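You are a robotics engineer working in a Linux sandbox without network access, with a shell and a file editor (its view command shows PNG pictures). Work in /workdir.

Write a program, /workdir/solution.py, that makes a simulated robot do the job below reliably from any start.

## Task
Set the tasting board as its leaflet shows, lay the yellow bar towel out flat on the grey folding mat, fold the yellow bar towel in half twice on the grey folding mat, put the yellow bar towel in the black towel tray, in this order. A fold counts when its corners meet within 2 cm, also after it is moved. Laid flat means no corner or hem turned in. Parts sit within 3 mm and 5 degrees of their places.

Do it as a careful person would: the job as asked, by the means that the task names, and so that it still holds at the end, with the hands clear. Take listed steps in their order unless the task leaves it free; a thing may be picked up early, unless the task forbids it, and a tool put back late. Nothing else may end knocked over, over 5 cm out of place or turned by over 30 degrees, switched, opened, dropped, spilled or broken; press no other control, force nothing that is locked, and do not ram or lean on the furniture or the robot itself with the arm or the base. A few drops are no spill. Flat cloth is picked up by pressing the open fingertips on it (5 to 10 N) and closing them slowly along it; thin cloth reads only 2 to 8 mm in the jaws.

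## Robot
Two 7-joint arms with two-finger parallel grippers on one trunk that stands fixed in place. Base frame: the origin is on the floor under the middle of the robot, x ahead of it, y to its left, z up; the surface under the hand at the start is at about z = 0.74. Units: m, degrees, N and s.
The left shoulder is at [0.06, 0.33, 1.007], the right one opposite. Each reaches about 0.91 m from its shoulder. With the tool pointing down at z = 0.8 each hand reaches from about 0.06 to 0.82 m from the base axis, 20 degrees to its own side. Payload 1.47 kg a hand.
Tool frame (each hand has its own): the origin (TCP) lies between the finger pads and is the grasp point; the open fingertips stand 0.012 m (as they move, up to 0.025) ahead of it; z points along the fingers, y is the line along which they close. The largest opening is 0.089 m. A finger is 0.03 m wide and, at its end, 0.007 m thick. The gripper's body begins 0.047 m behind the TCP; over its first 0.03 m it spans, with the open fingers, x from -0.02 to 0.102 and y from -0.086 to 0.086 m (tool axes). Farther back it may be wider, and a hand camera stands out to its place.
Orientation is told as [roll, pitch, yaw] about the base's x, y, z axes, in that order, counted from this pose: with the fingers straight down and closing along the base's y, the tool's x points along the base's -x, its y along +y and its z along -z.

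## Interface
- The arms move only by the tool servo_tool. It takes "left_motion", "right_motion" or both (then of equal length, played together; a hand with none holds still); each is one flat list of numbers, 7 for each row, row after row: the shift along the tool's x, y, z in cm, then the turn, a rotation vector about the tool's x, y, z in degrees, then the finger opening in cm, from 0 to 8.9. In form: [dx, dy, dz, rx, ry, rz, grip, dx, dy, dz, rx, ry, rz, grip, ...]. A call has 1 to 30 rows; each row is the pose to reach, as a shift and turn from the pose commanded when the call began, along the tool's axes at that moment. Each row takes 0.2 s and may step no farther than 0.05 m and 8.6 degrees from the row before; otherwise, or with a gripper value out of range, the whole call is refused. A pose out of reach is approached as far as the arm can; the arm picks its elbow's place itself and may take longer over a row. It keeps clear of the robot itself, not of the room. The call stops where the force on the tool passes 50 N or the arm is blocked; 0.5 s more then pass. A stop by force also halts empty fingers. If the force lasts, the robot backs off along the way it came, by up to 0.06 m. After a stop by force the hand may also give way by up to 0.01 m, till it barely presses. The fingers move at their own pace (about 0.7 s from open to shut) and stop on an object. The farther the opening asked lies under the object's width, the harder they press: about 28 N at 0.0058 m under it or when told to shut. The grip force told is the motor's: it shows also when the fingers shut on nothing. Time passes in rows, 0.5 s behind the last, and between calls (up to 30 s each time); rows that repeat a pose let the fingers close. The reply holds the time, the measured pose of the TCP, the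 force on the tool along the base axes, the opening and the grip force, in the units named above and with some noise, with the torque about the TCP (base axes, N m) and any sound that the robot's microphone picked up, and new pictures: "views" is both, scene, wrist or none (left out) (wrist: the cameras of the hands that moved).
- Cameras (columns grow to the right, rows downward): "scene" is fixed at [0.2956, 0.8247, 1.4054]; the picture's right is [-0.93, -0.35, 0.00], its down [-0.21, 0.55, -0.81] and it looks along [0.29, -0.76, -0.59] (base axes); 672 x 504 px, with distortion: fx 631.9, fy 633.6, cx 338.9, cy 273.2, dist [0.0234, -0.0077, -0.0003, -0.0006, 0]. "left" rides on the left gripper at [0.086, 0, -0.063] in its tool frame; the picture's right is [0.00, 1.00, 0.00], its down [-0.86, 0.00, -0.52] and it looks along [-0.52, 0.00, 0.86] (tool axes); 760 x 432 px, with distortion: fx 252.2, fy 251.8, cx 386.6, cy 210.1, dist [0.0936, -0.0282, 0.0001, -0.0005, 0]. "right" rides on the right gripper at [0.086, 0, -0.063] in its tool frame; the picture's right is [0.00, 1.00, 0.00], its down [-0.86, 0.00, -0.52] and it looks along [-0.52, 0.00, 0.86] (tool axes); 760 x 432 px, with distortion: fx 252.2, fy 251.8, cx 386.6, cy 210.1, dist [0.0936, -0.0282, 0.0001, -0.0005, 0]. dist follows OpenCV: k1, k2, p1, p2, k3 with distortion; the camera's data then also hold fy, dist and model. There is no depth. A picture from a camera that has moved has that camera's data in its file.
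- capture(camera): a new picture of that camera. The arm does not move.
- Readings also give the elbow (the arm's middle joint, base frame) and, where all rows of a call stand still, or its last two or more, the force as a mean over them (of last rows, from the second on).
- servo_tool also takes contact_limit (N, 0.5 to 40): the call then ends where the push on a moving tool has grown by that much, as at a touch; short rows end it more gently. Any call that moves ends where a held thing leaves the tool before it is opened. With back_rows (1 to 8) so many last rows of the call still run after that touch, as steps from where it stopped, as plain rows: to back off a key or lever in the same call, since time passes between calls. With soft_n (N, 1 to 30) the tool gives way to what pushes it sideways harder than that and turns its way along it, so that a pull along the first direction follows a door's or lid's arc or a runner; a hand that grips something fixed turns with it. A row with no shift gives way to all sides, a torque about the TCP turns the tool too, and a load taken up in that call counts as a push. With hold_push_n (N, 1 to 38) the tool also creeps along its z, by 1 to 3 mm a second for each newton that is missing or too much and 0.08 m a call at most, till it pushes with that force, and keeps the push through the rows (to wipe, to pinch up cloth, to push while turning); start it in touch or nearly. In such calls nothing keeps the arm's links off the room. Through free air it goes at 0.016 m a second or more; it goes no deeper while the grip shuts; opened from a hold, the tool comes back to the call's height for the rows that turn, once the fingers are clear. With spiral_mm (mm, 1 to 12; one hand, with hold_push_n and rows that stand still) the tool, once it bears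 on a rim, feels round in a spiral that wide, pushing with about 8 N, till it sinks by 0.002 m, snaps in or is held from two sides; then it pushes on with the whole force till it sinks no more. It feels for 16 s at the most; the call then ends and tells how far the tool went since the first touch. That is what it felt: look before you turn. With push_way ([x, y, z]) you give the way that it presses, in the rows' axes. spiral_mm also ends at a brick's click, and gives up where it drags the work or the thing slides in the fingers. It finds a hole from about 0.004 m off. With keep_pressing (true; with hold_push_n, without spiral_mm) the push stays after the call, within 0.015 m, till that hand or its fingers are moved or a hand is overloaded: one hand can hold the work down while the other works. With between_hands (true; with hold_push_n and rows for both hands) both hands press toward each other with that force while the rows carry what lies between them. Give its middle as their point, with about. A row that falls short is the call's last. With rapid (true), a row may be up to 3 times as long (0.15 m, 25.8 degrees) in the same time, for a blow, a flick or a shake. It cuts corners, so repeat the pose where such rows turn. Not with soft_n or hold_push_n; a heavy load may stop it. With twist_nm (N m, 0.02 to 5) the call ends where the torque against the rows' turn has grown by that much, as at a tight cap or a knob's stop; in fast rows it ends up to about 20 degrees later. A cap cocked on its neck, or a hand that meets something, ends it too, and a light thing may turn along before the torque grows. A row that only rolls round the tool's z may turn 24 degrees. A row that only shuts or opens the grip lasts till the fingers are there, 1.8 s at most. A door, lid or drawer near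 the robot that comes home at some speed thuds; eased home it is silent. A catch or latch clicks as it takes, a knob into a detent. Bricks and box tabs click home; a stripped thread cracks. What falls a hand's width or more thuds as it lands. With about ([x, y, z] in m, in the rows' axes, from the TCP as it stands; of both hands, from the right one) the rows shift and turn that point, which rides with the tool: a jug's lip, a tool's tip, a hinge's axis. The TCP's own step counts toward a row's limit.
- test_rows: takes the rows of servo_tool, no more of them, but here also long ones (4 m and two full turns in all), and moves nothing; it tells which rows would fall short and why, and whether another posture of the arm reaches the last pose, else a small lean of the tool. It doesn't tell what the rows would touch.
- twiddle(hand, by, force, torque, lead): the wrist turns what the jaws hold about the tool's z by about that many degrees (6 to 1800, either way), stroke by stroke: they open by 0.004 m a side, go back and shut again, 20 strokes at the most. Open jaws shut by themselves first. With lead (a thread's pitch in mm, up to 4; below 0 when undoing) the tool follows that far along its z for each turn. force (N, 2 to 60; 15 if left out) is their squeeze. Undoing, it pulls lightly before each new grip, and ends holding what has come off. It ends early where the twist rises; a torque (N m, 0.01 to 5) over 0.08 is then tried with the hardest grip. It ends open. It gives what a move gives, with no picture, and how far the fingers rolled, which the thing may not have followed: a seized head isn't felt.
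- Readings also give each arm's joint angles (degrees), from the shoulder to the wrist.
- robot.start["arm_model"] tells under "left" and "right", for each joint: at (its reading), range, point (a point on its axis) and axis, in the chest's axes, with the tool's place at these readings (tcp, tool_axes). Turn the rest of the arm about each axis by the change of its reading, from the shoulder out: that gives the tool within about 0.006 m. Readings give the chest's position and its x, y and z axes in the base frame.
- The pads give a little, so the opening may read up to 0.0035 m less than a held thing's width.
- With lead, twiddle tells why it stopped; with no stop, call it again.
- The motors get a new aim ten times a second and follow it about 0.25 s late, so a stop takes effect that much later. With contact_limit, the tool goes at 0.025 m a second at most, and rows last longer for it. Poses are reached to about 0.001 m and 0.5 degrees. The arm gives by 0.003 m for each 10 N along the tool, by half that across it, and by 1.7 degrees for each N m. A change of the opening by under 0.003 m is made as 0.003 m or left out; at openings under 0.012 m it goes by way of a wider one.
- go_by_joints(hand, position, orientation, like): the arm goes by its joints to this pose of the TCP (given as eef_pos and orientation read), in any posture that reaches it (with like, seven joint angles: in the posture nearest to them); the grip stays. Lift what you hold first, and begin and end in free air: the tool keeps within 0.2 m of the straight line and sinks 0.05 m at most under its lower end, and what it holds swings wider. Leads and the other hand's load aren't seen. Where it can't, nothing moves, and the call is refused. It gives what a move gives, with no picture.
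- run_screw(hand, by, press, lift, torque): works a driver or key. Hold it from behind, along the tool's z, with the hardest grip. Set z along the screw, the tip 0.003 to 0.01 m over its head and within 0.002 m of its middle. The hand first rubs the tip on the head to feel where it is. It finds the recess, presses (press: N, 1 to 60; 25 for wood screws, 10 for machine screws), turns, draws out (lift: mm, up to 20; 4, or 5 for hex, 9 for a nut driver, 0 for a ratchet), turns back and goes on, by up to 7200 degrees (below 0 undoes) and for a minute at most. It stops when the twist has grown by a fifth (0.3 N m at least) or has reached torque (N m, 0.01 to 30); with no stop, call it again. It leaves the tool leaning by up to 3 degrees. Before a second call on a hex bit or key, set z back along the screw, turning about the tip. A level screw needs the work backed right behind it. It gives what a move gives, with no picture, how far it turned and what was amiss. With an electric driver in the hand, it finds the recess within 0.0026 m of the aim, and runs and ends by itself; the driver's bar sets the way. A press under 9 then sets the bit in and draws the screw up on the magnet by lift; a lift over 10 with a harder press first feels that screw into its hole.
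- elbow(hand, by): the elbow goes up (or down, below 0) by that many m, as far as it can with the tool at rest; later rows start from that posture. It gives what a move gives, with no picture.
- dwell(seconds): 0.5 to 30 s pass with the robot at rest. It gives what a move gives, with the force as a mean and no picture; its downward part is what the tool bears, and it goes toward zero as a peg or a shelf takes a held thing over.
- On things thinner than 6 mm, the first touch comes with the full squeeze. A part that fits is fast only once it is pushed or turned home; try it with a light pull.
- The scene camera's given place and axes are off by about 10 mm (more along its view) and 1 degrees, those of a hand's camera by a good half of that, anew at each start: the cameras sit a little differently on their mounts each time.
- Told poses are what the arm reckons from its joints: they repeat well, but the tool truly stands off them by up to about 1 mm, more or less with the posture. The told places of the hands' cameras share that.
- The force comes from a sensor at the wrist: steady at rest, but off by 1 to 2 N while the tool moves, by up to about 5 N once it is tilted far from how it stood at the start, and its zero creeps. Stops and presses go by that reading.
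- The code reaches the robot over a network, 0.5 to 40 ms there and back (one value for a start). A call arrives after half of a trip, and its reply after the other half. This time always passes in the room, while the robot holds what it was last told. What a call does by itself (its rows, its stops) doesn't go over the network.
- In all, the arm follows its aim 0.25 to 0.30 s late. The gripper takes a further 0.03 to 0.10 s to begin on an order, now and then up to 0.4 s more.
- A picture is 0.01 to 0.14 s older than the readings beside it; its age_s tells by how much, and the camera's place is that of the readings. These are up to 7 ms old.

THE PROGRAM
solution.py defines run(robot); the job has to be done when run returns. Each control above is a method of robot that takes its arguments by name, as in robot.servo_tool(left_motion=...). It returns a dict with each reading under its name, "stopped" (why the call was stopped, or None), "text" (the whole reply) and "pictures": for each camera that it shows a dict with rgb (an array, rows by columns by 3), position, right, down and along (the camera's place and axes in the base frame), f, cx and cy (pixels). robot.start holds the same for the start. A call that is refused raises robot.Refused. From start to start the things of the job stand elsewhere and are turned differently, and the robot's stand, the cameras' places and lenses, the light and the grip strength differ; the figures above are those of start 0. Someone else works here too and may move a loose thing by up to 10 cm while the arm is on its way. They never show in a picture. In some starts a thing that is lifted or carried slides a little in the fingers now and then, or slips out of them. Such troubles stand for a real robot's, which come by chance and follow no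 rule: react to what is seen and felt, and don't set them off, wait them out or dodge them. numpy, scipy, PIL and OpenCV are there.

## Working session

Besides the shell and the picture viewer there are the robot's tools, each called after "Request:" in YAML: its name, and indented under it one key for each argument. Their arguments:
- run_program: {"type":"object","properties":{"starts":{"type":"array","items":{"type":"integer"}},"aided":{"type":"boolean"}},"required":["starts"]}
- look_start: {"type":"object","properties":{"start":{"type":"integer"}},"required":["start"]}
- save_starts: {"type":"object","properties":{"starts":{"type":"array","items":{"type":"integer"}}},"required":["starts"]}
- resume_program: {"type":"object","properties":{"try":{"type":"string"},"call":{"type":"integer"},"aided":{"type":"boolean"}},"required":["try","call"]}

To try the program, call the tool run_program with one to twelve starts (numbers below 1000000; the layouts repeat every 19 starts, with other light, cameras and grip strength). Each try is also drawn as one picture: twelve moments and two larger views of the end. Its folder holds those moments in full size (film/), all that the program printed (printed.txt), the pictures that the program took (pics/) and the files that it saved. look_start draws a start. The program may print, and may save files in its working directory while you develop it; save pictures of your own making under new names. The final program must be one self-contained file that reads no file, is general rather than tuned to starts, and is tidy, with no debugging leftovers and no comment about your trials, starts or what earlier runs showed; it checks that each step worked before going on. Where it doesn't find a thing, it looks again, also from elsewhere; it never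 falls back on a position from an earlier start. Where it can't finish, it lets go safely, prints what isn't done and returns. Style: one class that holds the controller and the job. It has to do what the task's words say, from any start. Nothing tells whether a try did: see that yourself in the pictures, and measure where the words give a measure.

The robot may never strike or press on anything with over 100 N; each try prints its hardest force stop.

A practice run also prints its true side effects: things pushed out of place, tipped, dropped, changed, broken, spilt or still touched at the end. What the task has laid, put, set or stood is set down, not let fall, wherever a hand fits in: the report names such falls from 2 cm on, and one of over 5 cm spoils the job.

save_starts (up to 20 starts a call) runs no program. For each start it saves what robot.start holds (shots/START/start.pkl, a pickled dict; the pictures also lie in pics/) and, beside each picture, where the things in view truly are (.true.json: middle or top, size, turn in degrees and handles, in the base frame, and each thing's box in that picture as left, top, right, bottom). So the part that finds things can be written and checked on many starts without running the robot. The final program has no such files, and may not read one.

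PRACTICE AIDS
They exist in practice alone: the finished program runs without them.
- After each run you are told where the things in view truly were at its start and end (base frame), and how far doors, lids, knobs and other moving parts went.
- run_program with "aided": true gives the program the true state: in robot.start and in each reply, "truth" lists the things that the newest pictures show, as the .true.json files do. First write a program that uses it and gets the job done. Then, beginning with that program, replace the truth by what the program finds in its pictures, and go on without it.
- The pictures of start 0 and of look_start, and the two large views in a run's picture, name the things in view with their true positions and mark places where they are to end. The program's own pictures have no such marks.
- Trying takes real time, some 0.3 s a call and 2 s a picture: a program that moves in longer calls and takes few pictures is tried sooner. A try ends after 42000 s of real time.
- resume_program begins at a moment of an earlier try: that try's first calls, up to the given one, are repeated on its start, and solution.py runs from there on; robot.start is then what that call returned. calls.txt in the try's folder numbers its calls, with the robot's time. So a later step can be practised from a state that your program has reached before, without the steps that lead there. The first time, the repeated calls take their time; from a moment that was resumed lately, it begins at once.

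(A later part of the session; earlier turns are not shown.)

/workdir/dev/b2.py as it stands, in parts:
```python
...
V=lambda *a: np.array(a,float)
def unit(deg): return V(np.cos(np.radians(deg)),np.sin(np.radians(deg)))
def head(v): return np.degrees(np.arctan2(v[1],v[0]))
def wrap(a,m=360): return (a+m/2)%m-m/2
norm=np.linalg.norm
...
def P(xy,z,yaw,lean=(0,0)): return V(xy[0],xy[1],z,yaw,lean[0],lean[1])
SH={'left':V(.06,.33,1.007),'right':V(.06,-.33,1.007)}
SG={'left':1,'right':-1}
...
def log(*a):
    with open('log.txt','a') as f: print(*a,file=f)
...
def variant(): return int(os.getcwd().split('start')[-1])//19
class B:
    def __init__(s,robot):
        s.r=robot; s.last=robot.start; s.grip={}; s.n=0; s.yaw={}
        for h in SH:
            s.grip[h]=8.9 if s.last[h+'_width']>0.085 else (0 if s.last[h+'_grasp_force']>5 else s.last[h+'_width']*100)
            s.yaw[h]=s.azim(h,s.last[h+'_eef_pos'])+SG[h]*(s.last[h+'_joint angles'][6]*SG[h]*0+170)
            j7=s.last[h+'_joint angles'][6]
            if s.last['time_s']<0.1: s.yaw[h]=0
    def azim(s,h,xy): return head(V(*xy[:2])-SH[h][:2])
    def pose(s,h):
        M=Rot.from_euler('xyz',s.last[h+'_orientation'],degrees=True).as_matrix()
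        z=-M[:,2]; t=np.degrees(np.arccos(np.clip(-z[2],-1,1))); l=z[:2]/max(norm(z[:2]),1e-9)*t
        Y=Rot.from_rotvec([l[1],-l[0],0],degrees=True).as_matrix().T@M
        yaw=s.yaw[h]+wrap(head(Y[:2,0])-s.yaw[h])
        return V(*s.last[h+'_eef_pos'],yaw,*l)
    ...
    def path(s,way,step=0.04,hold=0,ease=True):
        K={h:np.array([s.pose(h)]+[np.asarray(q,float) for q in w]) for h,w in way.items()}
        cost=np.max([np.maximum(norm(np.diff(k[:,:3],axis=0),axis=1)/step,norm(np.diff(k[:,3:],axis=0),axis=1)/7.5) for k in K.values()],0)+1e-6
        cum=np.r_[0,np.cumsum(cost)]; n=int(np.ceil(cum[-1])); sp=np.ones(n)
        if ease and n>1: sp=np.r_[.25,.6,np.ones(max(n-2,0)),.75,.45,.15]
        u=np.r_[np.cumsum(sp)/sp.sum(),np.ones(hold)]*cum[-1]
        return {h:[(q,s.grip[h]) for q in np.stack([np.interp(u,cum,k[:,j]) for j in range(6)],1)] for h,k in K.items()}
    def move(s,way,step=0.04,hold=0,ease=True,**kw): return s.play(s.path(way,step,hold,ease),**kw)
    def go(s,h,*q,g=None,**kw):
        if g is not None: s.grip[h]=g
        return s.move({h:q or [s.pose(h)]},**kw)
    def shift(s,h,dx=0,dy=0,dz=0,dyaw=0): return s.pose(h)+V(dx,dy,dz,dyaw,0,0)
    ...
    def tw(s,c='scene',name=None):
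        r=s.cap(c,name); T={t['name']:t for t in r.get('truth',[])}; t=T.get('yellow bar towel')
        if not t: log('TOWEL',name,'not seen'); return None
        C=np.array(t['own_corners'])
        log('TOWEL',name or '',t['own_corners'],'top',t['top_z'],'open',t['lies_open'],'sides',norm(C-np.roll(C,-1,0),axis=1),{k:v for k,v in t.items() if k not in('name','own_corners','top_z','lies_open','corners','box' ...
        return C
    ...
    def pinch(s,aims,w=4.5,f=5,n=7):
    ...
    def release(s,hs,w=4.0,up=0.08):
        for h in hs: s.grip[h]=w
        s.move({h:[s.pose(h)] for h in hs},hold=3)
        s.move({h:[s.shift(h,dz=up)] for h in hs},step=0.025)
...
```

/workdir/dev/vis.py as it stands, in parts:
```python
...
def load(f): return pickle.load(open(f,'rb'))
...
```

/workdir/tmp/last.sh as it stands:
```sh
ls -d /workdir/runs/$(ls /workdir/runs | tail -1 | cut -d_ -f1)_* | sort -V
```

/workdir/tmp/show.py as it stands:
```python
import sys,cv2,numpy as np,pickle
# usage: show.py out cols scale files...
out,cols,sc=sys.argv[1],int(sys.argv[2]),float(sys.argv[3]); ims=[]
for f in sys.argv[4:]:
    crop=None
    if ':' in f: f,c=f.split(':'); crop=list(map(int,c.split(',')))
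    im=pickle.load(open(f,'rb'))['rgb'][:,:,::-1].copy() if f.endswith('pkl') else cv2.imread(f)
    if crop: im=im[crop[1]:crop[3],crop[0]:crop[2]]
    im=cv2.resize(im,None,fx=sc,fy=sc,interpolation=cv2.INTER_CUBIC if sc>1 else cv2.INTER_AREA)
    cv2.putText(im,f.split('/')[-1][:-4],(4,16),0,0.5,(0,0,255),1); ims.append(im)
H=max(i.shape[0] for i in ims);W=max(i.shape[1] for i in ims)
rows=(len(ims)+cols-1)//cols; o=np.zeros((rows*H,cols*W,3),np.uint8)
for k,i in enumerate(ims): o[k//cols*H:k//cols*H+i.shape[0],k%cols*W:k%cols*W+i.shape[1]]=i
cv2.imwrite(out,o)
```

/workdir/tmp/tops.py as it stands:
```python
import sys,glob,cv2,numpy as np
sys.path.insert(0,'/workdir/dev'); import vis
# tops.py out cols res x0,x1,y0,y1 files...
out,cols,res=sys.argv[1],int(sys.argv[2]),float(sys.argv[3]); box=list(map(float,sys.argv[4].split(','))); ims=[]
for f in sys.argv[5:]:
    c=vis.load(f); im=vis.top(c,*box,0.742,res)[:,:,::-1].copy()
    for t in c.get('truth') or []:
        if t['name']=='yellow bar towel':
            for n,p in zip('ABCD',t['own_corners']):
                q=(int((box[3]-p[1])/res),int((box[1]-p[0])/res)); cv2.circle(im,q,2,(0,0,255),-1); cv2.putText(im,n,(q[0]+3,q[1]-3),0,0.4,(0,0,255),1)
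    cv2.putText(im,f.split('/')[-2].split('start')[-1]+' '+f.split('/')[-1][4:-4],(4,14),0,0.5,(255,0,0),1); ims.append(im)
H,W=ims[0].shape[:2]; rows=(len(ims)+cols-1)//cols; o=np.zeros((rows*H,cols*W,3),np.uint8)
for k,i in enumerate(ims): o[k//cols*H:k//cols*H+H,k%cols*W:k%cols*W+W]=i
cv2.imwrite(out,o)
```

Request:
run_program:
  starts: [7,26,45,12,31,50]
  aided: true

```text
start 7: the program crashed; ended at 29 s after 17 calls; force stops 0; side effects: bar towel is still touched; picture: runs/009_start7/film.png
truly, at the start (base frame, m): tasting board middle [0.421, 0.279, 0.752], turned -91.0 degrees; orange tasting cup middle [0.309, 0.239, 0.766], turned 108.0 degrees; orange name sign middle [0.333, 0.335, 0.78], turned -93.0 degrees; green tasting cup middle [0.313, 0.411, 0.766], turned 69.0 degrees; green name sign middle [0.232, 0.25, 0.78], turned 50.0 degrees; purple tasting cup middle [0.257, 0.324, 0.766], turned 100.0 degrees; purple name sign middle [0.232, 0.141, 0.78], turned 171.0 degrees; cocoa shaker middle [0.306, 0.132, 0.769], turned -51.0 degrees; yellow bar towel middle [0.601, -0.068, 0.744], its own corners [[0.566, 0.121, 0.741], [0.628, -0.02, 0.743], [0.617, -0.151, 0.744], [0.56, 0.055, 0.742]], 44% lying open; grey folding mat top [0.37, -0.15, 0.74], turned 90.0 degrees; black towel tray inside top [0.62, 0.305, 0.744], turned 90.0 degrees; black towel tray middle [0.62, 0.305, 0.752], turned -90.0 degrees; valve rod middle [0.55, 0.75, 0.781], turned -90.0 degrees; short post middle [0.475, 0.775, 0.779], turned 90.0 degrees; valve stand middle [0.55, 0.75, 0.753], turned 90.0 degrees
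truly, at the end (base frame, m): tasting board middle [0.421, 0.279, 0.752], turned -91.0 degrees; orange tasting cup middle [0.309, 0.239, 0.766], turned 108.0 degrees; orange name sign middle [0.333, 0.335, 0.78], turned -93.0 degrees; green tasting cup middle [0.313, 0.411, 0.766], turned 69.0 degrees; green name sign middle [0.232, 0.25, 0.78], turned 50.0 degrees; purple tasting cup middle [0.257, 0.324, 0.766], turned 100.0 degrees; purple name sign middle [0.232, 0.141, 0.78], turned 171.0 degrees; cocoa shaker middle [0.306, 0.132, 0.769], turned -51.0 degrees; yellow bar towel middle [0.615, -0.059, 0.753], its own corners [[0.58, 0.132, 0.741], [0.603, -0.06, 0.851], [0.627, -0.148, 0.743], [0.575, 0.067, 0.742]], 41% lying open; grey folding mat top [0.37, -0.15, 0.74], turned 90.0 degrees; black towel tray inside top [0.62, 0.305, 0.744], turned 90.0 degrees; black towel tray middle [0.62, 0.305, 0.752], turned -90.0 degrees; leaflet middle [0.876, 0.248, 0.873], turned -92.0 degrees
Traceback (most recent call last):
  File "solution.py", line 30, in run
    f0=np.array(b.last['left_mean force'])-b.last['right_mean force']
                ~~~~~~^^^^^^^^^^^^^^^^^^^
KeyError: 'left_mean force'

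start 26: the program ran to its end; ended at 59 s after 35 calls; force stops 0; side effects: none; picture: runs/009_start26/film.png
truly, at the start (base frame, m): tasting board middle [0.421, 0.279, 0.752], turned -91.0 degrees; orange tasting cup middle [0.309, 0.239, 0.766], turned 108.0 degrees; orange name sign middle [0.333, 0.335, 0.78], turned -93.0 degrees; green tasting cup middle [0.313, 0.411, 0.766], turned 69.0 degrees; green name sign middle [0.232, 0.25, 0.78], turned 50.0 degrees; purple tasting cup middle [0.257, 0.324, 0.766], turned 100.0 degrees; purple name sign middle [0.232, 0.141, 0.78], turned 171.0 degrees; cocoa shaker middle [0.306, 0.132, 0.769], turned -51.0 degrees; yellow bar towel middle [0.601, -0.068, 0.744], its own corners [[0.566, 0.121, 0.741], [0.628, -0.02, 0.743], [0.617, -0.151, 0.744], [0.56, 0.055, 0.742]], 44% lying open; grey folding mat top [0.37, -0.15, 0.74], turned 90.0 degrees; black towel tray inside top [0.62, 0.305, 0.744], turned 90.0 degrees; black towel tray middle [0.62, 0.305, 0.752], turned -90.0 degrees
truly, at the end (base frame, m): tasting board middle [0.421, 0.279, 0.752], turned -91.0 degrees; orange tasting cup middle [0.309, 0.239, 0.766], turned 108.0 degrees; orange name sign middle [0.333, 0.335, 0.78], turned -93.0 degrees; green tasting cup middle [0.313, 0.411, 0.766], turned 69.0 degrees; green name sign middle [0.232, 0.25, 0.78], turned 50.0 degrees; purple tasting cup middle [0.257, 0.324, 0.766], turned 100.0 degrees; purple name sign middle [0.232, 0.141, 0.78], turned 171.0 degrees; cocoa shaker middle [0.306, 0.132, 0.769], turned -51.0 degrees; yellow bar towel middle [0.387, -0.125, 0.742], its own corners [[0.231, 0.015, 0.741], [0.201, -0.239, 0.751], [0.579, -0.253, 0.742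], [0.583, 0.017, 0.743]], 90% lying open; grey folding mat top [0.37, -0.15, 0.74], turned 90.0 degrees; black towel tray inside top [0.62, 0.305, 0.744], turned 90.0 degrees; black towel tray middle [0.62, 0.305, 0.752], turned -90.0 degrees

start 45: the program crashed; ended at 24 s after 17 calls; force stops 0; side effects: bar towel is still touched; picture: runs/009_start45/film.png
truly, at the start (base frame, m): tasting board middle [0.421, 0.279, 0.752], turned -91.0 degrees; orange tasting cup middle [0.309, 0.239, 0.766], turned 108.0 degrees; orange name sign middle [0.333, 0.335, 0.78], turned -93.0 degrees; green tasting cup middle [0.313, 0.411, 0.766], turned 69.0 degrees; green name sign middle [0.232, 0.25, 0.78], turned 50.0 degrees; purple tasting cup middle [0.257, 0.324, 0.766], turned 100.0 degrees; purple name sign middle [0.232, 0.141, 0.78], turned 171.0 degrees; cocoa shaker middle [0.306, 0.131, 0.769], turned -51.0 degrees; yellow bar towel middle [0.601, -0.068, 0.744], its own corners [[0.566, 0.121, 0.741], [0.628, -0.02, 0.743], [0.617, -0.151, 0.744], [0.56, 0.054, 0.742]], 44% lying open; grey folding mat top [0.37, -0.15, 0.74], turned 90.0 degrees; black towel tray inside top [0.62, 0.305, 0.744], turned 90.0 degrees; black towel tray middle [0.62, 0.305, 0.752], turned -90.0 degrees
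truly, at the end (base frame, m): tasting board middle [0.421, 0.279, 0.752], turned -91.0 degrees; orange tasting cup middle [0.309, 0.239, 0.766], turned 108.0 degrees; orange name sign middle [0.333, 0.335, 0.78], turned -93.0 degrees; green tasting cup middle [0.313, 0.411, 0.766], turned 69.0 degrees; green name sign middle [0.232, 0.25, 0.78], turned 50.0 degrees; purple tasting cup middle [0.257, 0.324, 0.766], turned 100.0 degrees; purple name sign middle [0.232, 0.141, 0.78], turned 171.0 degrees; cocoa shaker middle [0.306, 0.131, 0.769], turned -51.0 degrees; yellow bar towel middle [0.616, -0.059, 0.753], its own corners [[0.58, 0.132, 0.741], [0.604, -0.059, 0.848], [0.629, -0.147, 0.743], [0.575, 0.066, 0.742]], 41% lying open; grey folding mat top [0.37, -0.15, 0.74], turned 90.0 degrees; black towel tray inside top [0.62, 0.305, 0.744], turned 90.0 degrees; black towel tray middle [0.62, 0.305, 0.752], turned -90.0 degrees; leaflet middle [0.876, 0.247, 0.873], turned -92.0 degrees
Traceback (most recent call last):
  File "solution.py", line 30, in run
    f0=np.array(b.last['left_mean force'])-b.last['right_mean force']
                ~~~~~~^^^^^^^^^^^^^^^^^^^
KeyError: 'left_mean force'

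start 12: the program ran to its end; ended at 61 s after 35 calls; force stops 0; side effects: none; picture: runs/009_start12/film.png
truly, at the start (base frame, m): tasting board middle [0.417, 0.297, 0.752], turned -92.0 degrees; orange tasting cup middle [0.38, 0.105, 0.766], turned 64.0 degrees; orange name sign middle [0.212, 0.338, 0.78], turned 77.0 degrees; green tasting cup middle [0.287, 0.378, 0.766], turned 44.0 degrees; green name sign middle [0.229, 0.111, 0.78], turned 90.0 degrees; purple tasting cup middle [0.227, 0.197, 0.766], turned 23.0 degrees; purple name sign middle [0.309, 0.3, 0.78], turned -16.0 degrees; cocoa shaker middle [0.291, 0.116, 0.769], turned -162.0 degrees; yellow bar towel middle [0.608, -0.062, 0.744], its own corners [[0.593, 0.13, 0.741], [0.637, -0.019, 0.743], [0.611, -0.149, 0.744], [0.579, 0.064, 0.742]], 44% lying open; grey folding mat top [0.37, -0.15, 0.74], turned 90.0 degrees; black towel tray inside top [0.62, 0.305, 0.744], turned 90.0 degrees; black towel tray middle [0.62, 0.305, 0.752], turned -90.0 degrees
truly, at the end (base frame, m): tasting board middle [0.417, 0.297, 0.752], turned -92.0 degrees; orange tasting cup middle [0.38, 0.105, 0.766], turned 64.0 degrees; orange name sign middle [0.212, 0.338, 0.78], turned 77.0 degrees; green tasting cup middle [0.287, 0.378, 0.766], turned 44.0 degrees; green name sign middle [0.229, 0.111, 0.78], turned 90.0 degrees; purple tasting cup middle [0.227, 0.197, 0.766], turned 23.0 degrees; purple name sign middle [0.309, 0.3, 0.78], turned -16.0 degrees; cocoa shaker middle [0.291, 0.116, 0.769], turned -162.0 degrees; yellow bar towel middle [0.399, -0.126, 0.742], its own corners [[0.211, 0.01, 0.743], [0.226, -0.246, 0.752], [0.59, -0.256, 0.744], [0.599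, 0.011, 0.741]], 93% lying open; grey folding mat top [0.37, -0.15, 0.74], turned 90.0 degrees; black towel tray inside top [0.62, 0.305, 0.744], turned 90.0 degrees; black towel tray middle [0.62, 0.305, 0.752], turned -90.0 degrees

start 31: the program ran to its end; ended at 59 s after 35 calls; force stops 0; side effects: none; picture: runs/009_start31/film.png
truly, at the start (base frame, m): tasting board middle [0.417, 0.298, 0.752], turned -92.0 degrees; orange tasting cup middle [0.38, 0.106, 0.766], turned 64.0 degrees; orange name sign middle [0.211, 0.338, 0.78], turned 77.0 degrees; green tasting cup middle [0.287, 0.378, 0.766], turned 44.0 degrees; green name sign middle [0.229, 0.112, 0.78], turned 90.0 degrees; purple tasting cup middle [0.227, 0.197, 0.766], turned 23.0 degrees; purple name sign middle [0.309, 0.3, 0.78], turned -16.0 degrees; cocoa shaker middle [0.291, 0.116, 0.769], turned -162.0 degrees; yellow bar towel middle [0.608, -0.061, 0.744], its own corners [[0.593, 0.13, 0.741], [0.637, -0.019, 0.743], [0.611, -0.149, 0.744], [0.579, 0.064, 0.742]], 44% lying open; grey folding mat top [0.37, -0.15, 0.74], turned 90.0 degrees; black towel tray inside top [0.62, 0.305, 0.744], turned 90.0 degrees; black towel tray middle [0.62, 0.305, 0.752], turned -90.0 degrees; leaflet middle [0.884, 0.25, 0.873], turned -90.0 degrees
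truly, at the end (base frame, m): tasting board middle [0.417, 0.298, 0.752], turned -92.0 degrees; orange tasting cup middle [0.38, 0.106, 0.766], turned 64.0 degrees; orange name sign middle [0.211, 0.338, 0.78], turned 77.0 degrees; green tasting cup middle [0.287, 0.378, 0.766], turned 44.0 degrees; green name sign middle [0.229, 0.112, 0.78], turned 90.0 degrees; purple tasting cup middle [0.227, 0.197, 0.766], turned 23.0 degrees; purple name sign middle [0.309, 0.3, 0.78], turned -16.0 degrees; cocoa shaker middle [0.291, 0.116, 0.769], turned -162.0 degrees; yellow bar towel middle [0.392, -0.124, 0.742], its own corners [[0.23, 0.014, 0.741], [0.224, -0.243, 0.753], [0.585, -0.251, 0.744], [0.585, 0.019, 0.741]], 89% lying open; grey folding mat top [0.37, -0.15, 0.74], turned 90.0 degrees; black towel tray middle [0.62, 0.305, 0.752], turned -90.0 degrees

start 50: the program ran to its end; ended at 60 s after 35 calls; force stops 0; side effects: none; picture: runs/009_start50/film.png
truly, at the start (base frame, m): tasting board middle [0.417, 0.298, 0.752], turned -92.0 degrees; orange tasting cup middle [0.38, 0.106, 0.766], turned 64.0 degrees; orange name sign middle [0.211, 0.338, 0.78], turned 77.0 degrees; green tasting cup middle [0.287, 0.378, 0.766], turned 44.0 degrees; green name sign middle [0.229, 0.112, 0.78], turned 90.0 degrees; purple tasting cup middle [0.227, 0.197, 0.766], turned 23.0 degrees; purple name sign middle [0.309, 0.3, 0.78], turned -16.0 degrees; cocoa shaker middle [0.291, 0.116, 0.769], turned -162.0 degrees; yellow bar towel middle [0.608, -0.061, 0.744], its own corners [[0.593, 0.13, 0.741], [0.637, -0.019, 0.743], [0.611, -0.149, 0.744], [0.579, 0.064, 0.742]], 44% lying open; grey folding mat top [0.37, -0.15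, 0.74], turned 90.0 degrees; black towel tray inside top [0.62, 0.305, 0.744], turned 90.0 degrees; black towel tray middle [0.62, 0.305, 0.752], turned -90.0 degrees
truly, at the end (base frame, m): tasting board middle [0.417, 0.298, 0.752], turned -92.0 degrees; orange tasting cup middle [0.38, 0.106, 0.766], turned 64.0 degrees; orange name sign middle [0.211, 0.338, 0.78], turned 77.0 degrees; green tasting cup middle [0.287, 0.378, 0.766], turned 44.0 degrees; green name sign middle [0.229, 0.112, 0.78], turned 90.0 degrees; purple tasting cup middle [0.227, 0.197, 0.766], turned 23.0 degrees; purple name sign middle [0.309, 0.3, 0.78], turned -16.0 degrees; cocoa shaker middle [0.291, 0.116, 0.769], turned -162.0 degrees; yellow bar towel middle [0.35, -0.122, 0.743], its own corners [[0.216, 0.018, 0.741], [0.216, -0.234, 0.752], [0.507, -0.258, 0.743], [0.523, 0.009, 0.744]], 74% lying open; grey folding mat top [0.37, -0.15, 0.74], turned 90.0 degrees; black towel tray inside top [0.62, 0.305, 0.744], turned 90.0 degrees; black towel tray middle [0.62, 0.305, 0.752], turned -90.0 degrees
```

```bash
cd /workdir; cut -c1-330 runs/009_start12/log.txt; grep '!!' runs/009_start*/log.txt | cut -c1-400; python tmp/tops.py tmp/a.png 4 0.0012 0.15,0.67,-0.33,0.10 runs/009_start{26,12,31,50}/cap_*flat.pkl;  python tmp/show.py tmp/b.png 4 1.5 runs/009_start{12,31}/cap_*{Aheld,Bheld,Alaid,Blaid}.pkl:260,200,510,400 2>/dev/null || python tmp/show.py tmp/b.png 4 1.5 $(for s in 12 31; do for n in Aheld Bheld Alaid Blaid; do echo $(ls runs/009_start$s/cap_*$n.pkl):260,200,510,400; done; done)
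```

```text
TOWEL  [[0.593, 0.13, 0.741], [0.637, -0.019, 0.743], [0.611, -0.149, 0.744], [0.579, 0.064, 0.742]] top 0.765 open 0.44 sides [0.155 0.133 0.215 0.067] {}
{'stopped': None, 'text': "left hand would fall short: row 1, 2 (row 1: the arm would meet the robot's body; short by 0.0 m and 11.0 degrees; no clear posture reaches the last pose from here)", 'left hand would fall short': "row 1, 2 (row 1: the arm would meet the robot's body; short by 0.0 m and 11.0 degrees; no clear posture r
   l t 9.0 [  0.595   0.112   0.95  185.9     0.069   0.309] err 0.0003 F [-0.2, 0.0, 0.1] w 0.0888 0.0 J [ 52  26 -37  91  16  68  18]
   r t 9.0 [   0.55    -0.3      0.98  -238.1     -0.074    0.308] err 0.0005 F [-0.1, 0.2, 0.2] w 0.0888 0.0 J [ 14   4 -12 110   1  66  61]
   l t 11.9 [  0.595   0.112   0.777 186.     -0.058  -0.408] err 0.0010 F [0.1, 0.0, 0.2] w 0.0449 0.0 J [ 48  39 -30 101  26  47  12]
   l t 13.5 [  0.595   0.111   0.765 186.     -0.047  -0.508] err 0.0160 F [0.5, -0.6, 1.4] w 0.0453 0.3 J [ 49  41 -31 101  28  46  10]
   l t 16.6 [  0.596   0.111   0.766 186.2     0.099   0.011] err 0.0013 F [-0.5, -0.6, 5.0] w 0.0021 26.8 J [ 49  41 -31 100  28  46  11]
   l t 17.4 [  0.595   0.112   0.769 186.2    -0.022   0.199] err 0.0035 F [0.1, -0.3, 0.2] w 0.0021 25.8 J [ 49  40 -31 101  27  47  11]
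   l t 19.5 [  0.595   0.112   0.775 185.9     3.618 -35.014] err 0.0005 F [0.9, 1.3, -1.0] w 0.0021 25.7 J [ 23  33 -10 110  64  44 -30]
TOWEL A [[0.594, 0.1, 0.761], [0.637, -0.006, 0.743], [0.609, -0.136, 0.744], [0.579, 0.078, 0.742]] top 0.765 open 0.43 sides [0.116 0.133 0.216 0.033] {}
   r t 22.7 [   0.622   -0.016    0.775 -238.1     -0.021    0.223] err 0.0007 F [-0.7, 0.2, 0.2] w 0.0449 0.1 J [30 47 -2 81  2 52 86]
   r t 24.2 [   0.622   -0.015    0.767 -238.1      0.074   -0.308] err 0.0179 F [-0.2, 0.0, 1.9] w 0.0449 0.4 J [31 48 -2 81  2 52 86]
   r t 28.4 [   0.622   -0.015    0.767 -238.1      0.106   -0.17 ] err 0.0007 F [-1.0, -0.2, 4.7] w 0.0023 27.7 J [31 48 -2 81  2 52 86]
   r t 29.1 [   0.621   -0.016    0.77  -238.1      0.021   -0.223] err 0.0037 F [-0.4, 0.2, 0.4] w 0.0023 27.9 J [31 47 -2 81  2 52 86]
   l t 35.1 [  0.62   -0.02    1.16  225.07   54.728 -14.856] err 0.0005 F [0.7, -0.4, -3.9] w 0.0021 25.5 J [ 66   4 -34 106 -40  20 110]
   r t 35.1 [   0.621   -0.22     1.159 -225.063   55.028   15.078] err 0.0014 F [-0.3, 0.3, 1.0] w 0.0023 28.0 J [ 15 -14  -3 128  14   9  44]
TOWEL hang [[0.633, -0.026, 1.15], [0.635, -0.216, 1.151], [0.645, -0.263, 0.785], [0.626, 0.001, 0.77]] top 1.159 open 0.16 sides [0.19  0.369 0.265 0.381] {}
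   l t 36.5 [  0.62   -0.016   1.16  225.078  55.375 -15.021] err 0.0005 F [0.3, -0.7, -4.1] w 0.0021 25.7 J [ 66   4 -34 106 -42  19 112]
   r t 36.5 [   0.62    -0.223    1.16  -225.063   55.028   15.078] err 0.0009 F [0.0, 0.4, 1.1] w 0.0023 27.6 J [ 16 -14  -4 129  15   9  43]
s 0.10400000000000001 [-0.22 -0.33 -0.26]
   l t 37.9 [  0.62   -0.012   1.16  225.097  54.66  -14.777] err 0.0004 F [0.5, -0.3, -4.3] w 0.0021 25.9 J [ 66   4 -34 107 -40  20 110]
   r t 37.9 [   0.62    -0.229    1.16  -225.063   55.028   15.078] err 0.0007 F [-0.2, 0.2, 1.4] w 0.0023 27.9 J [ 16 -15  -5 129  16   9  42]
s 0.10800000000000001 [-0.25  0.1  -0.75]
   l t 39.2 [  0.62   -0.008   1.16  224.632  55.106 -15.343] err 0.0003 F [0.3, -0.6, -4.0] w 0.0021 25.3 J [ 65   3 -34 108 -42  18 110]
   r t 39.2 [   0.621   -0.232    1.16  -225.011   55.073   15.027] err 0.0007 F [0.0, 0.5, 0.7] w 0.0023 27.7 J [ 17 -15  -6 129  16   9  41]
s 0.11200000000000002 [-0.35 -0.15 -0.05]
   l t 40.5 [  0.619  -0.004   1.16  225.132  55.238 -14.862] err 0.0007 F [0.5, -0.5, -3.9] w 0.0021 26.1 J [ 65   2 -34 108 -42  19 111]
   r t 40.5 [   0.62    -0.236    1.16  -224.818   54.747   14.584] err 0.0005 F [-0.1, 0.2, 1.1] w 0.0023 27.9 J [ 16 -15  -6 129  16  10  41]
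s 0.11600000000000002 [-0.16 -0.18 -0.14]
   l t 41.9 [  0.62   -0.      1.161 225.246  54.733 -14.944] err 0.0007 F [0.6, -0.6, -3.9] w 0.0021 26.4 J [ 65   2 -34 108 -41  19 109]
   r t 41.9 [   0.62    -0.24     1.16  -225.19    54.986   14.903] err 0.0003 F [0.1, 0.0, 1.1] w 0.0023 27.7 J [ 17 -15  -7 129  17  10  39]
s 0.12000000000000002 [-0.38  0.11 -0.29]
   l t 43.2 [  0.62    0.003   1.16  224.986  55.049 -14.895] err 0.0007 F [0.4, -1.4, -3.7] w 0.0021 26.4 J [ 65   2 -34 109 -42  18 110]
   r t 43.2 [   0.62    -0.244    1.16  -224.888   54.998   15.401] err 0.0002 F [0.1, 1.3, 1.0] w 0.0023 28.3 J [ 19 -15  -8 129  19  10  37]
s 0.12400000000000003 [-0.37 -1.67 -0.12]
   l t 44.6 [  0.619   0.006   1.16  224.484  55.007 -15.587] err 0.0023 F [0.5, -4.1, -3.7] w 0.0021 26.1 J [ 65   1 -34 110 -42  18 109]
   r t 44.6 [   0.62    -0.245    1.16  -224.655   55.155   15.064] err 0.0025 F [-0.2, 3.6, 0.9] w 0.0023 27.7 J [ 18 -15  -8 129  19  10  37]
s 0.12800000000000003 [-0.32 -6.73 -0.05]
TOWEL taut [[0.632, -0.001, 1.15], [0.634, -0.241, 1.152], [0.653, -0.258, 0.784], [0.642, 0.004, 0.769]] top 1.16 open 0.11 sides [0.24  0.369 0.263 0.381] {}
   !! ["right hand out of reach, approached as far as the arm can: row 22 (row 22: the arm would meet the robot's body; short by 0.005 m and 0.0 degrees)"]
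   l t 51.2 [  0.242   0.006   0.775 225.352   0.308 -15.439] err 0.0040 F [1.2, -3.8, 1.9] w 0.0021 26.1 J [130   6 -64 155  58  13  57]
   r t 51.2 [   0.243   -0.247    0.776 -225.072   -0.197   15.577] err 0.0049 F [0.2, 4.3, 0.0] w 0.0023 28.0 J [ 52 -63 -82 181 -70  51  91]
TOWEL laid [[0.24, -0.001, 0.759], [0.244, -0.242, 0.76], [0.59, -0.256, 0.744], [0.599, 0.011, 0.741]] top 0.769 open 0.9 sides [0.241 0.347 0.267 0.36 ] {}
   l t 52.3 [  0.241   0.005   0.77  225.014  -0.059 -15.158] err 0.0010 F [1.0, -2.8, 5.4] w 0.0021 26.3 J [128   8 -61 154  62  15  54]
   r t 52.3 [   0.24    -0.246    0.77  -224.976    0.222   14.88 ] err 0.0013 F [0.0, 3.0, 0.0] w 0.0023 27.5 J [ 53 -67 -87 181 -77  55  94]
   l t 54.9 [  0.242   0.004   0.771 225.062   0.015 -15.509] err 0.0013 F [0.3, 0.7, -0.3] w 0.0449 0.0 J [128   8 -61 154  62  15  54]
   r t 54.9 [   0.24    -0.247    0.77  -225.048    0.316   14.67 ] err 0.0006 F [-0.2, 0.3, 0.0] w 0.0444 0.1 J [ 53 -67 -87 181 -77  55  94]
   l t 57.1 [  0.24    0.006   0.848 224.939  -0.49  -14.593] err 0.0042 F [0.3, 0.4, -0.7] w 0.0449 0.0 J [ 99 -19 -45 158 -11  24 109]
   r t 57.1 [   0.241   -0.247    0.85  -225.122    0.127   14.458] err 0.0005 F [0.3, 0.2, 0.0] w 0.0444 0.1 J [ 54 -88 -62 178 -52  78  96]
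   l t 60.7 [  0.399   0.301   1.    224.999   0.354   0.071] err 0.0011 F [0.0, -0.3, 0.0] w 0.0888 0.1 J [ 68 -45 -48 135 -32  80  80]
   r t 60.7 [   0.39   -0.12    1.06 -180.    -20.2     0.  ] err 0.0005 F [0.5, 0.1, -0.4] w 0.0888 0.0 J [132 -51 -71 101 -29 106  66]
TOWEL flat [[0.211, 0.01, 0.743], [0.226, -0.246, 0.752], [0.59, -0.256, 0.744], [0.599, 0.011, 0.741]] top 0.767 open 0.93 sides [0.257 0.364 0.267 0.388] {}
runs/009_start12/log.txt:   !! ["right hand out of reach, approached as far as the arm can: row 22 (row 22: the arm would meet the robot's body; short by 0.005 m and 0.0 degrees)"]
runs/009_start26/log.txt:   !! ["right hand out of reach, approached as far as the arm can: row 21 (row 21: the arm would meet the robot's body; short by 0.004 m and 0.0 degrees)"]
runs/009_start31/log.txt:   !! ["right hand out of reach, approached as far as the arm can: row 21 (row 21: the arm would meet the robot's body; short by 0.007 m and 0.0 degrees)"]
runs/009_start45/log.txt:   !! ['left hand out of reach, approached as far as the arm can: row 10 (row 10: joint 7 at its end (1 is at the shoulder); short by 0.01 m and 7.0 degrees)']
runs/009_start45/log.txt:   !! ['left hand out of reach, approached as far as the arm can: row 1 (row 1: joint 7 at its end (1 is at the shoulder); short by 0.003 m and 2.0 degrees)']
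runs/009_start45/log.txt:   !! ['left hand out of reach, approached as far as the arm can: row 1 (row 1: joint 7 at its end (1 is at the shoulder); short by 0.004 m and 2.0 degrees)']
runs/009_start45/log.txt:   !! ['left hand out of reach, approached as far as the arm can: row 5 (row 5: joint 7 at its end (1 is at the shoulder); short by 0.0 m and 0.0 degrees)']
runs/009_start45/log.txt:   !! ['left hand out of reach, approached as far as the arm can: row 2 (row 2: joint 7 at its end (1 is at the shoulder); short by 0.008 m and 6.0 degrees)']
runs/009_start45/log.txt:   !! ['left hand out of reach, approached as far as the arm can: row 6 (row 6: joint 7 at its end (1 is at the shoulder); short by 0.011 m and 6.0 degrees)']
runs/009_start50/log.txt:   !! ["right hand out of reach, approached as far as the arm can: row 23 (row 23: the arm would meet the robot's body; short by 0.006 m and 0.0 degrees)"]
runs/009_start7/log.txt:   !! ['left hand out of reach, approached as far as the arm can: row 10 (row 10: joint 7 at its end (1 is at the shoulder); short by 0.005 m and 3.0 degrees)']
runs/009_start7/log.txt:   !! ['left hand out of reach, approached as far as the arm can: row 1 (row 1: joint 7 at its end (1 is at the shoulder); short by 0.003 m and 2.0 degrees)']
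runs/009_start7/log.txt:   !! ['left hand out of reach, approached as far as the arm can: row 1 (row 1: joint 7 at its end (1 is at the shoulder); short by 0.004 m and 2.0 degrees)']
runs/009_start7/log.txt:   !! ['left hand out of reach, approached as far as the arm can: row 4 (row 4: joint 7 at its end (1 is at the shoulder); short by 0.0 m and 0.0 degrees)']
runs/009_start7/log.txt:   !! ['left hand out of reach, approached as far as the arm can: row 2 (row 2: joint 7 at its end (1 is at the shoulder); short by 0.009 m and 6.0 degrees)']
runs/009_start7/log.txt:   !! ['left hand out of reach, approached as far as the arm can: row 6 (row 6: joint 7 at its end (1 is at the shoulder); short by 0.015 m and 7.0 degrees)']
```

View /workdir/tmp/a.png

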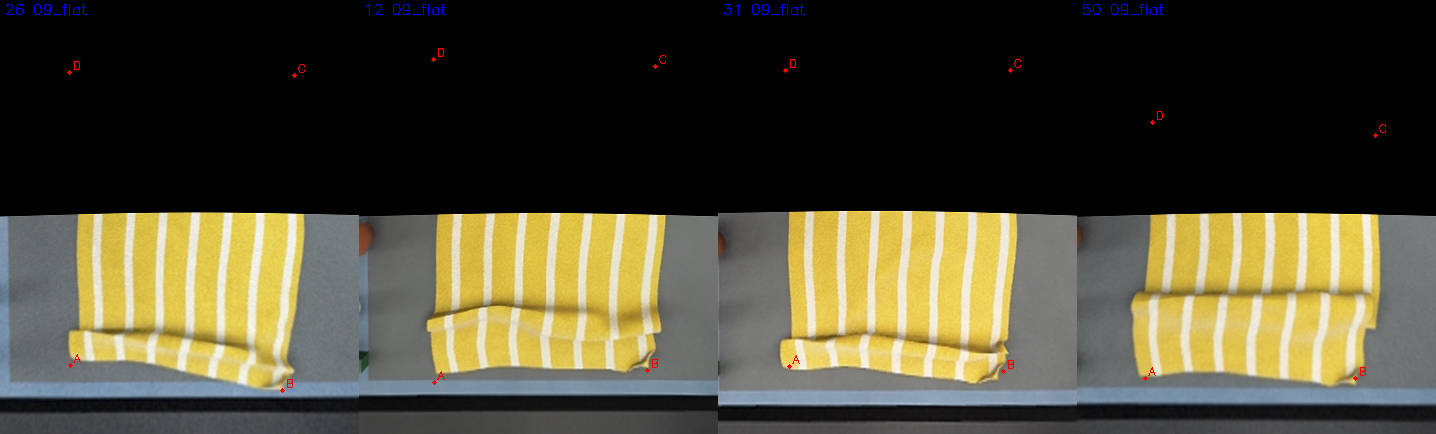

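View /workdir/tmp/b.png

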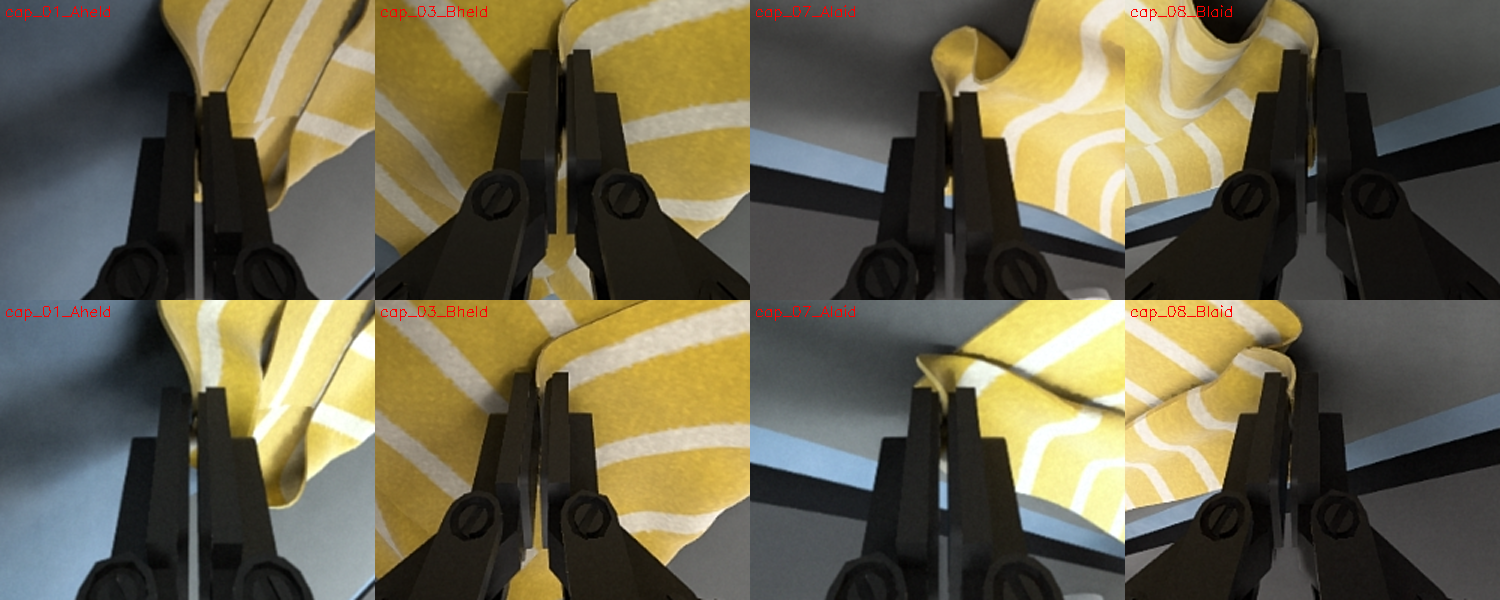

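```bash
cd /workdir; sed -n 3,14p runs/009_start7/log.txt | cut -c1-200; python -c "
import pickle
s=pickle.load(open('shots/7/start.pkl','rb'))
for h in ('left','right'):
    m=s['arm_model'][h]; print(h, type(m)); print(m)
print(s.keys())
"; sed -n 2p runs/009_start7/log.txt | cut -c1-900; for i in 0 1 2 3 5 7 9 12; do python -c "
import pickle
s=pickle.load(open('shots/$i/start.pkl','rb')); print(s['left_joint angles'],s['right_joint angles'])"; done
```

```text
   !! ['left hand out of reach, approached as far as the arm can: row 10 (row 10: joint 7 at its end (1 is at the shoulder); short by 0.005 m and 3.0 degrees)']
   l t 3.5 [ 0.498  0.323  0.998 51.5   -0.203 -0.094] err 0.2362 F [-0.3, -0.2, -0.2] w 0.0888 0.0 J [-131 -104   40  111   87  142  175]
   r t 3.5 [  0.487  -0.113   0.993 -65.3     0.049   0.133] err 0.1982 F [0.0, 0.1, 0.2] w 0.0888 0.0 J [ 23   1   4 112   0  67 -88]
   !! ['left hand out of reach, approached as far as the arm can: row 1 (row 1: joint 7 at its end (1 is at the shoulder); short by 0.003 m and 2.0 degrees)']
   l t 5.6 [ 0.499  0.323  0.997 51.9   -0.14  -0.017] err 0.3189 F [-0.2, -0.2, -0.1] w 0.0453 0.0 J [-135 -108   35  111   91  147  175]
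   !! ['left hand out of reach, approached as far as the arm can: row 1 (row 1: joint 7 at its end (1 is at the shoulder); short by 0.004 m and 2.0 degrees)']
   l t 6.4 [ 0.498  0.323  0.997 51.9   -0.079  0.062] err 0.3382 F [-0.5, -0.1, 0.2] w 0.0453 0.1 J [-135 -108   35  111   91  147  175]
   !! ['left hand out of reach, approached as far as the arm can: row 4 (row 4: joint 7 at its end (1 is at the shoulder); short by 0.0 m and 0.0 degrees)']
   l t 8.0 [ 0.498  0.323  0.989 51.9   -0.14  -0.017] err 0.0079 F [-0.4, -0.1, -0.1] w 0.0324 0.2 J [-134 -109   36  112   91  146  176]
   l t 9.2 [ 0.499  0.323  0.996 51.9   -0.14  -0.017] err 0.0012 F [-0.6, -0.3, -0.4] w 0.0 16.2 J [-135 -108   35  111   91  147  175]
   !! ['left hand out of reach, approached as far as the arm can: row 2 (row 2: joint 7 at its end (1 is at the shoulder); short by 0.009 m and 6.0 degrees)']
   l t 10.2 [ 0.499  0.323  0.996 51.9   -0.14  -0.017] err 0.2205 F [-0.7, -0.1, -0.3] w 0.0 16.3 J [-135 -108   35  111   91  147  175]
left <class 'dict'>
{'at': [-64.07, -17.38, 48.11, 120.48, 13.59, 71.86, 158.45], 'range': [[-175.0, 175.0], [-116.0, 118.0], [-175.0, 175.0], [-3.0, 181.0], [-175.0, 175.0], [-95.0, 178.0], [-175.0, 175.0]], 'point': [[0.06, 0.33, 0.0], [0.06, 0.33, 0.0], [0.0217, 0.2513, 0.2796], [0.0715, 0.2643, 0.2901], [0.4026, 0.3758, 0.2548], [0.4026, 0.3758, 0.2548], [0.4732, 0.4037, 0.1577]], 'axis': [[0.0, 0.0, -1.0], [-0.8993, 0.4373, 0.0], [0.1306, 0.2687, -0.9543], [-0.2899, 0.9309, 0.2224], [-0.8833, -0.3497, 0.3122], [-0.3683, 0.9297, -0.0009], [0.0004, 0.0012, 1.0]], 'slides': [False, False, False, False, False, False, False], 'tcp': [0.4731, 0.4035, 0.0079], 'tool_axes': [[-1.0, -0.0012, 0.0004], [-0.0012, 1.0, -0.0012], [-0.0004, -0.0012, -1.0]]}
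right <class 'dict'>
{'at': [27.3, 4.04, 9.01, 107.11, -0.71, 68.89, -143.49], 'range': [[-175.0, 175.0], [-116.0, 118.0], [-175.0, 175.0], [-3.0, 181.0], [-175.0, 175.0], [-95.0, 178.0], [-175.0, 175.0]], 'point': [[0.06, -0.33, 0.0], [0.06, -0.33, 0.0], [0.0784, -0.3205, 0.2923], [0.1205, -0.2895, 0.2886], [0.4002, -0.0834, 0.2376], [0.4002, -0.0834, 0.2376], [0.4613, -0.0382, 0.1406]], 'axis': [[0.0, 0.0, 1.0], [-0.4587, 0.8886, 0.0], [0.0626, 0.0323, 0.9975], [-0.5919, 0.806, 0.011], [0.7496, 0.5554, -0.36], [-0.5955, 0.8034, -0.0004], [0.0004, -0.0003, -1.0]], 'slides': [False, False, False, False, False, False, False], 'tcp': [0.4614, -0.0382, -0.0092], 'tool_axes': [[-1.0, -0.0006, -0.0004], [-0.0006, 1.0, -0.0003], [0.0004, -0.0003, -1.0]]}
dict_keys(['stopped', 'text', 'time_s', 'left_eef_pos', 'left_orientation', 'left_force', 'left_ft_torque', 'left_width', 'left_grasp_force', 'left_joint angles', 'left_elbow', 'right_eef_pos', 'right_orientation', 'right_force', 'right_ft_torque', 'right_width', 'right_grasp_force', 'right_joint angles', 'right_elbow', 'chest position', 'chest axes', 'pictures', 'arm_model'])
{'stopped': None, 'text': 'left hand would fall short: row 2 (row 2: the arm is stretched; short by 0.345 m and 0.0 degrees; no clear posture reaches the last pose from here)', 'left hand would fall short': 'row 2 (row 2: the arm is stretched; short by 0.345 m and 0.0 degrees; no clear posture reaches the last pose from here)', 'pictures': {}}
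[37.5, -21.9, -15.4, 121.6, -5.7, 79.7, -155.8] [82.3, -24.8, -51.4, 125.4, -20.3, 71.8, -139.6]
[75.4, -23.7, -65.6, 119.5, -22.7, 72.3, -161.0] [61.7, -23.0, -22.9, 120.2, -8.8, 81.2, -138.2]
[74.3, -34.8, -56.0, 126.4, -29.1, 76.7, -148.9] [52.2, -8.9, -23.8, 122.7, -4.0, 65.6, -149.6]
[34.7, -28.2, -15.8, 122.7, -7.4, 84.7, -158.6] [81.9, -26.5, -49.0, 120.9, -20.2, 77.9, -139.6]
[64.4, -29.1, -54.0, 116.5, -23.4, 82.3, -162.4] [27.9, 0.0, 5.0, 114.0, 0.0, 66.0, -147.0]
[-64.1, -17.4, 48.1, 120.5, 13.6, 71.9, 158.5] [27.3, 4.0, 9.0, 107.1, -0.7, 68.9, -143.5]
[-31.3, -24.1, 19.5, 130.7, 8.2, 72.3, 164.1] [36.6, -8.9, 3.7, 111.3, 0.7, 77.7, -139.8]
[56.7, -26.5, -37.8, 125.6, -16.2, 76.4, -154.0] [46.0, -14.0, -7.4, 114.2, -1.8, 79.8, -140.8]
```

```bash
cd /workdir; python - <<'EOF'
s=open('dev/b2.py').read()
a=s.index("            s.yaw[h]=s.azim(h,s.last[h+'_eef_pos'])+SG"); b=s.index("    def azim")
s=s[:a]+"            s.yaw[h]=s.azim(h,s.last[h+'_eef_pos'])+SG[h]*(s.last[h+'_joint angles'][6]+180)\n"+s[b:]
s+='''
    def yawcam(s,h,xy,axis,cam):
        "yaw that closes along axis with the camera nearest to the heading cam, inside the wrist's range"
        y=cam+180+wrap(axis+90-cam-180,180); mid=s.azim(h,xy)+SG[h]*180
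        return mid+wrap(y-mid)
    def spread(s,pair,gap,top):
        "pair(gap) -> poses"
        s.move({h:[q] for h,q in pair(gap).items()},hold=4)
        pull=lambda: (np.array(s.last['right_force'])-s.last['left_force'])[:2]/2
        n=s.pose(L)[:2]-s.pose(Rr)[:2]; n/=norm(n); f0=pull()
        while gap<top:
            gap+=0.006
            s.move({h:[q] for h,q in pair(gap).items()},hold=2)
            f=(pull()-f0)@n; log('gap',gap,f)
            if f>0.7: break
        return gap-0.002-min(f,4)*0.002
def way(*ws): return {h:[w[h] for w in ws] for h in ws[0]}
'''
open('dev/b2.py','w').write(s)
EOF
cat > solution.py <<'EOF'
import sys; sys.path.insert(0,'/workdir/dev')
from b2 import *
LL,WW=0.39,0.267
def over(b,c,name):
    b.grip[Rr]=b.grip[L]=8.9
    b.move({L:[b.shift(L,dz=.08),P((.45,.25),1.05,200)],Rr:[b.shift(Rr,dz=.08),P((c[0]-.06,c[1]),1.06,-180,(20,0))]},hold=2)
    return b.tw('right',name)
def lay(b,e,d,yaw,gap,H,leans,pre,knee=.04):
    "e final middle of edge, d drag heading, leans (high, low)"
    U=unit(d); T=H+.06
    def two(back,z,lean,g=None): return {h:P(e-U*back+V(0,SG[h]*(g or gap)/2),0.766+z,yaw[h],(lean,-SG[h]*inw)) for h in SH}
    inw=12 if gap<.3 else 0
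    b.move(way(*pre,two(T,H+.03,leans[0])),step=0.03)
    gap=b.spread(lambda g:two(T,H+.03,leans[0],g),gap,gap+.06); b.tw(name='taut')
    b.move(way(two(T+.0,H+.01,leans[0]),two(T-.045-knee,H-.035,leans[0]*.9+leans[1]*.1),two(.03,.025,leans[1]),two(0,.005,leans[1])),step=0.03); b.tw(name='laid')
    b.release(SH,3.5)
def run(robot):
    k=variant()
    b=B(robot)
    T={t['name']:t for t in robot.start['truth']}; mx,my,_=T['grey folding mat']['top']
    C=b.tw()[:,:2]; rot=head(C[1]-C[0])+65.5
    dA=dB=[0.018,0.012][k%2]
    pA=C[0]+unit(-76+rot)*dA; yA=194+rot
    yB=-230+rot
    b.move({L:[P(pA,0.95,yA)],Rr:[P((.55,-.3),0.98,yB)]})
    b.pinch({L:(pA,yA,(0,0))})
    b.go(L,P(b.pose(L)[:2],0.775,yA,unit(-76+rot)*30))
    C=b.tw(name='A')[:,:2]
    pB=C[1]+unit(-140+rot)*dB
    b.pinch({Rr:(pB,yB,(0,0))})
    w0={L:b.shift(L,dz=.07),Rr:b.shift(Rr,dz=.09,dx=-.01,dy=-.02)}
    e=V(max(.27,mx-.16),-.15)
    w1={h:P((.62,-.1+SG[h]*.1),1.0,SG[h]*225,(25,-SG[h]*12)) for h in SH}
    lay(b,e,180,{L:225,Rr:-225},.225,.37,(60,-12),[w0,w1])
    C=over(b,e+[.2,0],'flat1')[:,:2]
    # stage 2: long edge
    mid=C.mean(0)
    if k%4<2: ids={L:1,Rr:2}; turn=None
    else: ids={L:3,Rr:0}
    n0=head(C[ids[L]]-C[ids[Rr]]); dn=wrap(90-n0); aims={}; yaw={}
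    for h,i in ids.items():
        along=unit(n0)*-SG[h]; side=1 if (mid-C[i])@unit(n0+90)>0 else -1
        diag=head(along+unit(n0+90)*side)
        # body ends on the near side (heading 180 = n+90): flip if side<0
        chg=dn+(0 if side>0 else 90*SG[h])
        midy=b.azim(h,C[i])+SG[h]*180
        y=midy+wrap(diag+90+chg/2-midy,180)-chg/2
        aims[h]=(C[i]+unit(diag)*dA,y,(0,0)); yaw[h]=y+chg
    log(aims,yaw)
    b.move({h:[P(a[0],.95,a[1])] for h,a in aims.items()})
    b.pinch(aims)
    c0=(aims[L][0]+aims[Rr][0])/2; e=V(mx+.015+WW/2-.008,my-.02); c1=e-[.31,0]
    pre=[{h:P(c0+(c1-c0)*max(u,0)+unit(n0+dn*max(u,0))*SG[h]*.175,z,aims[h][1]+(yaw[h]-aims[h][1])*max(u,0)) for h in SH} for u,z in((0,.85),(.15,1.0),(.4,1.03),(.7,1.04))]
    lay(b,e,0,yaw,.35,.25,(0,0),pre)
    over(b,V(mx,my),'flat2')
EOF
cat > tmp/ev.sh <<'EOF'
# ev.sh pattern : grep the latest run's logs
for d in $(sh /workdir/tmp/last.sh); do echo "== ${d##*/}"; grep -E "$1" $d/log.txt | cut -c1-${2:-260}; done
EOF
```

```text
(no output)
```

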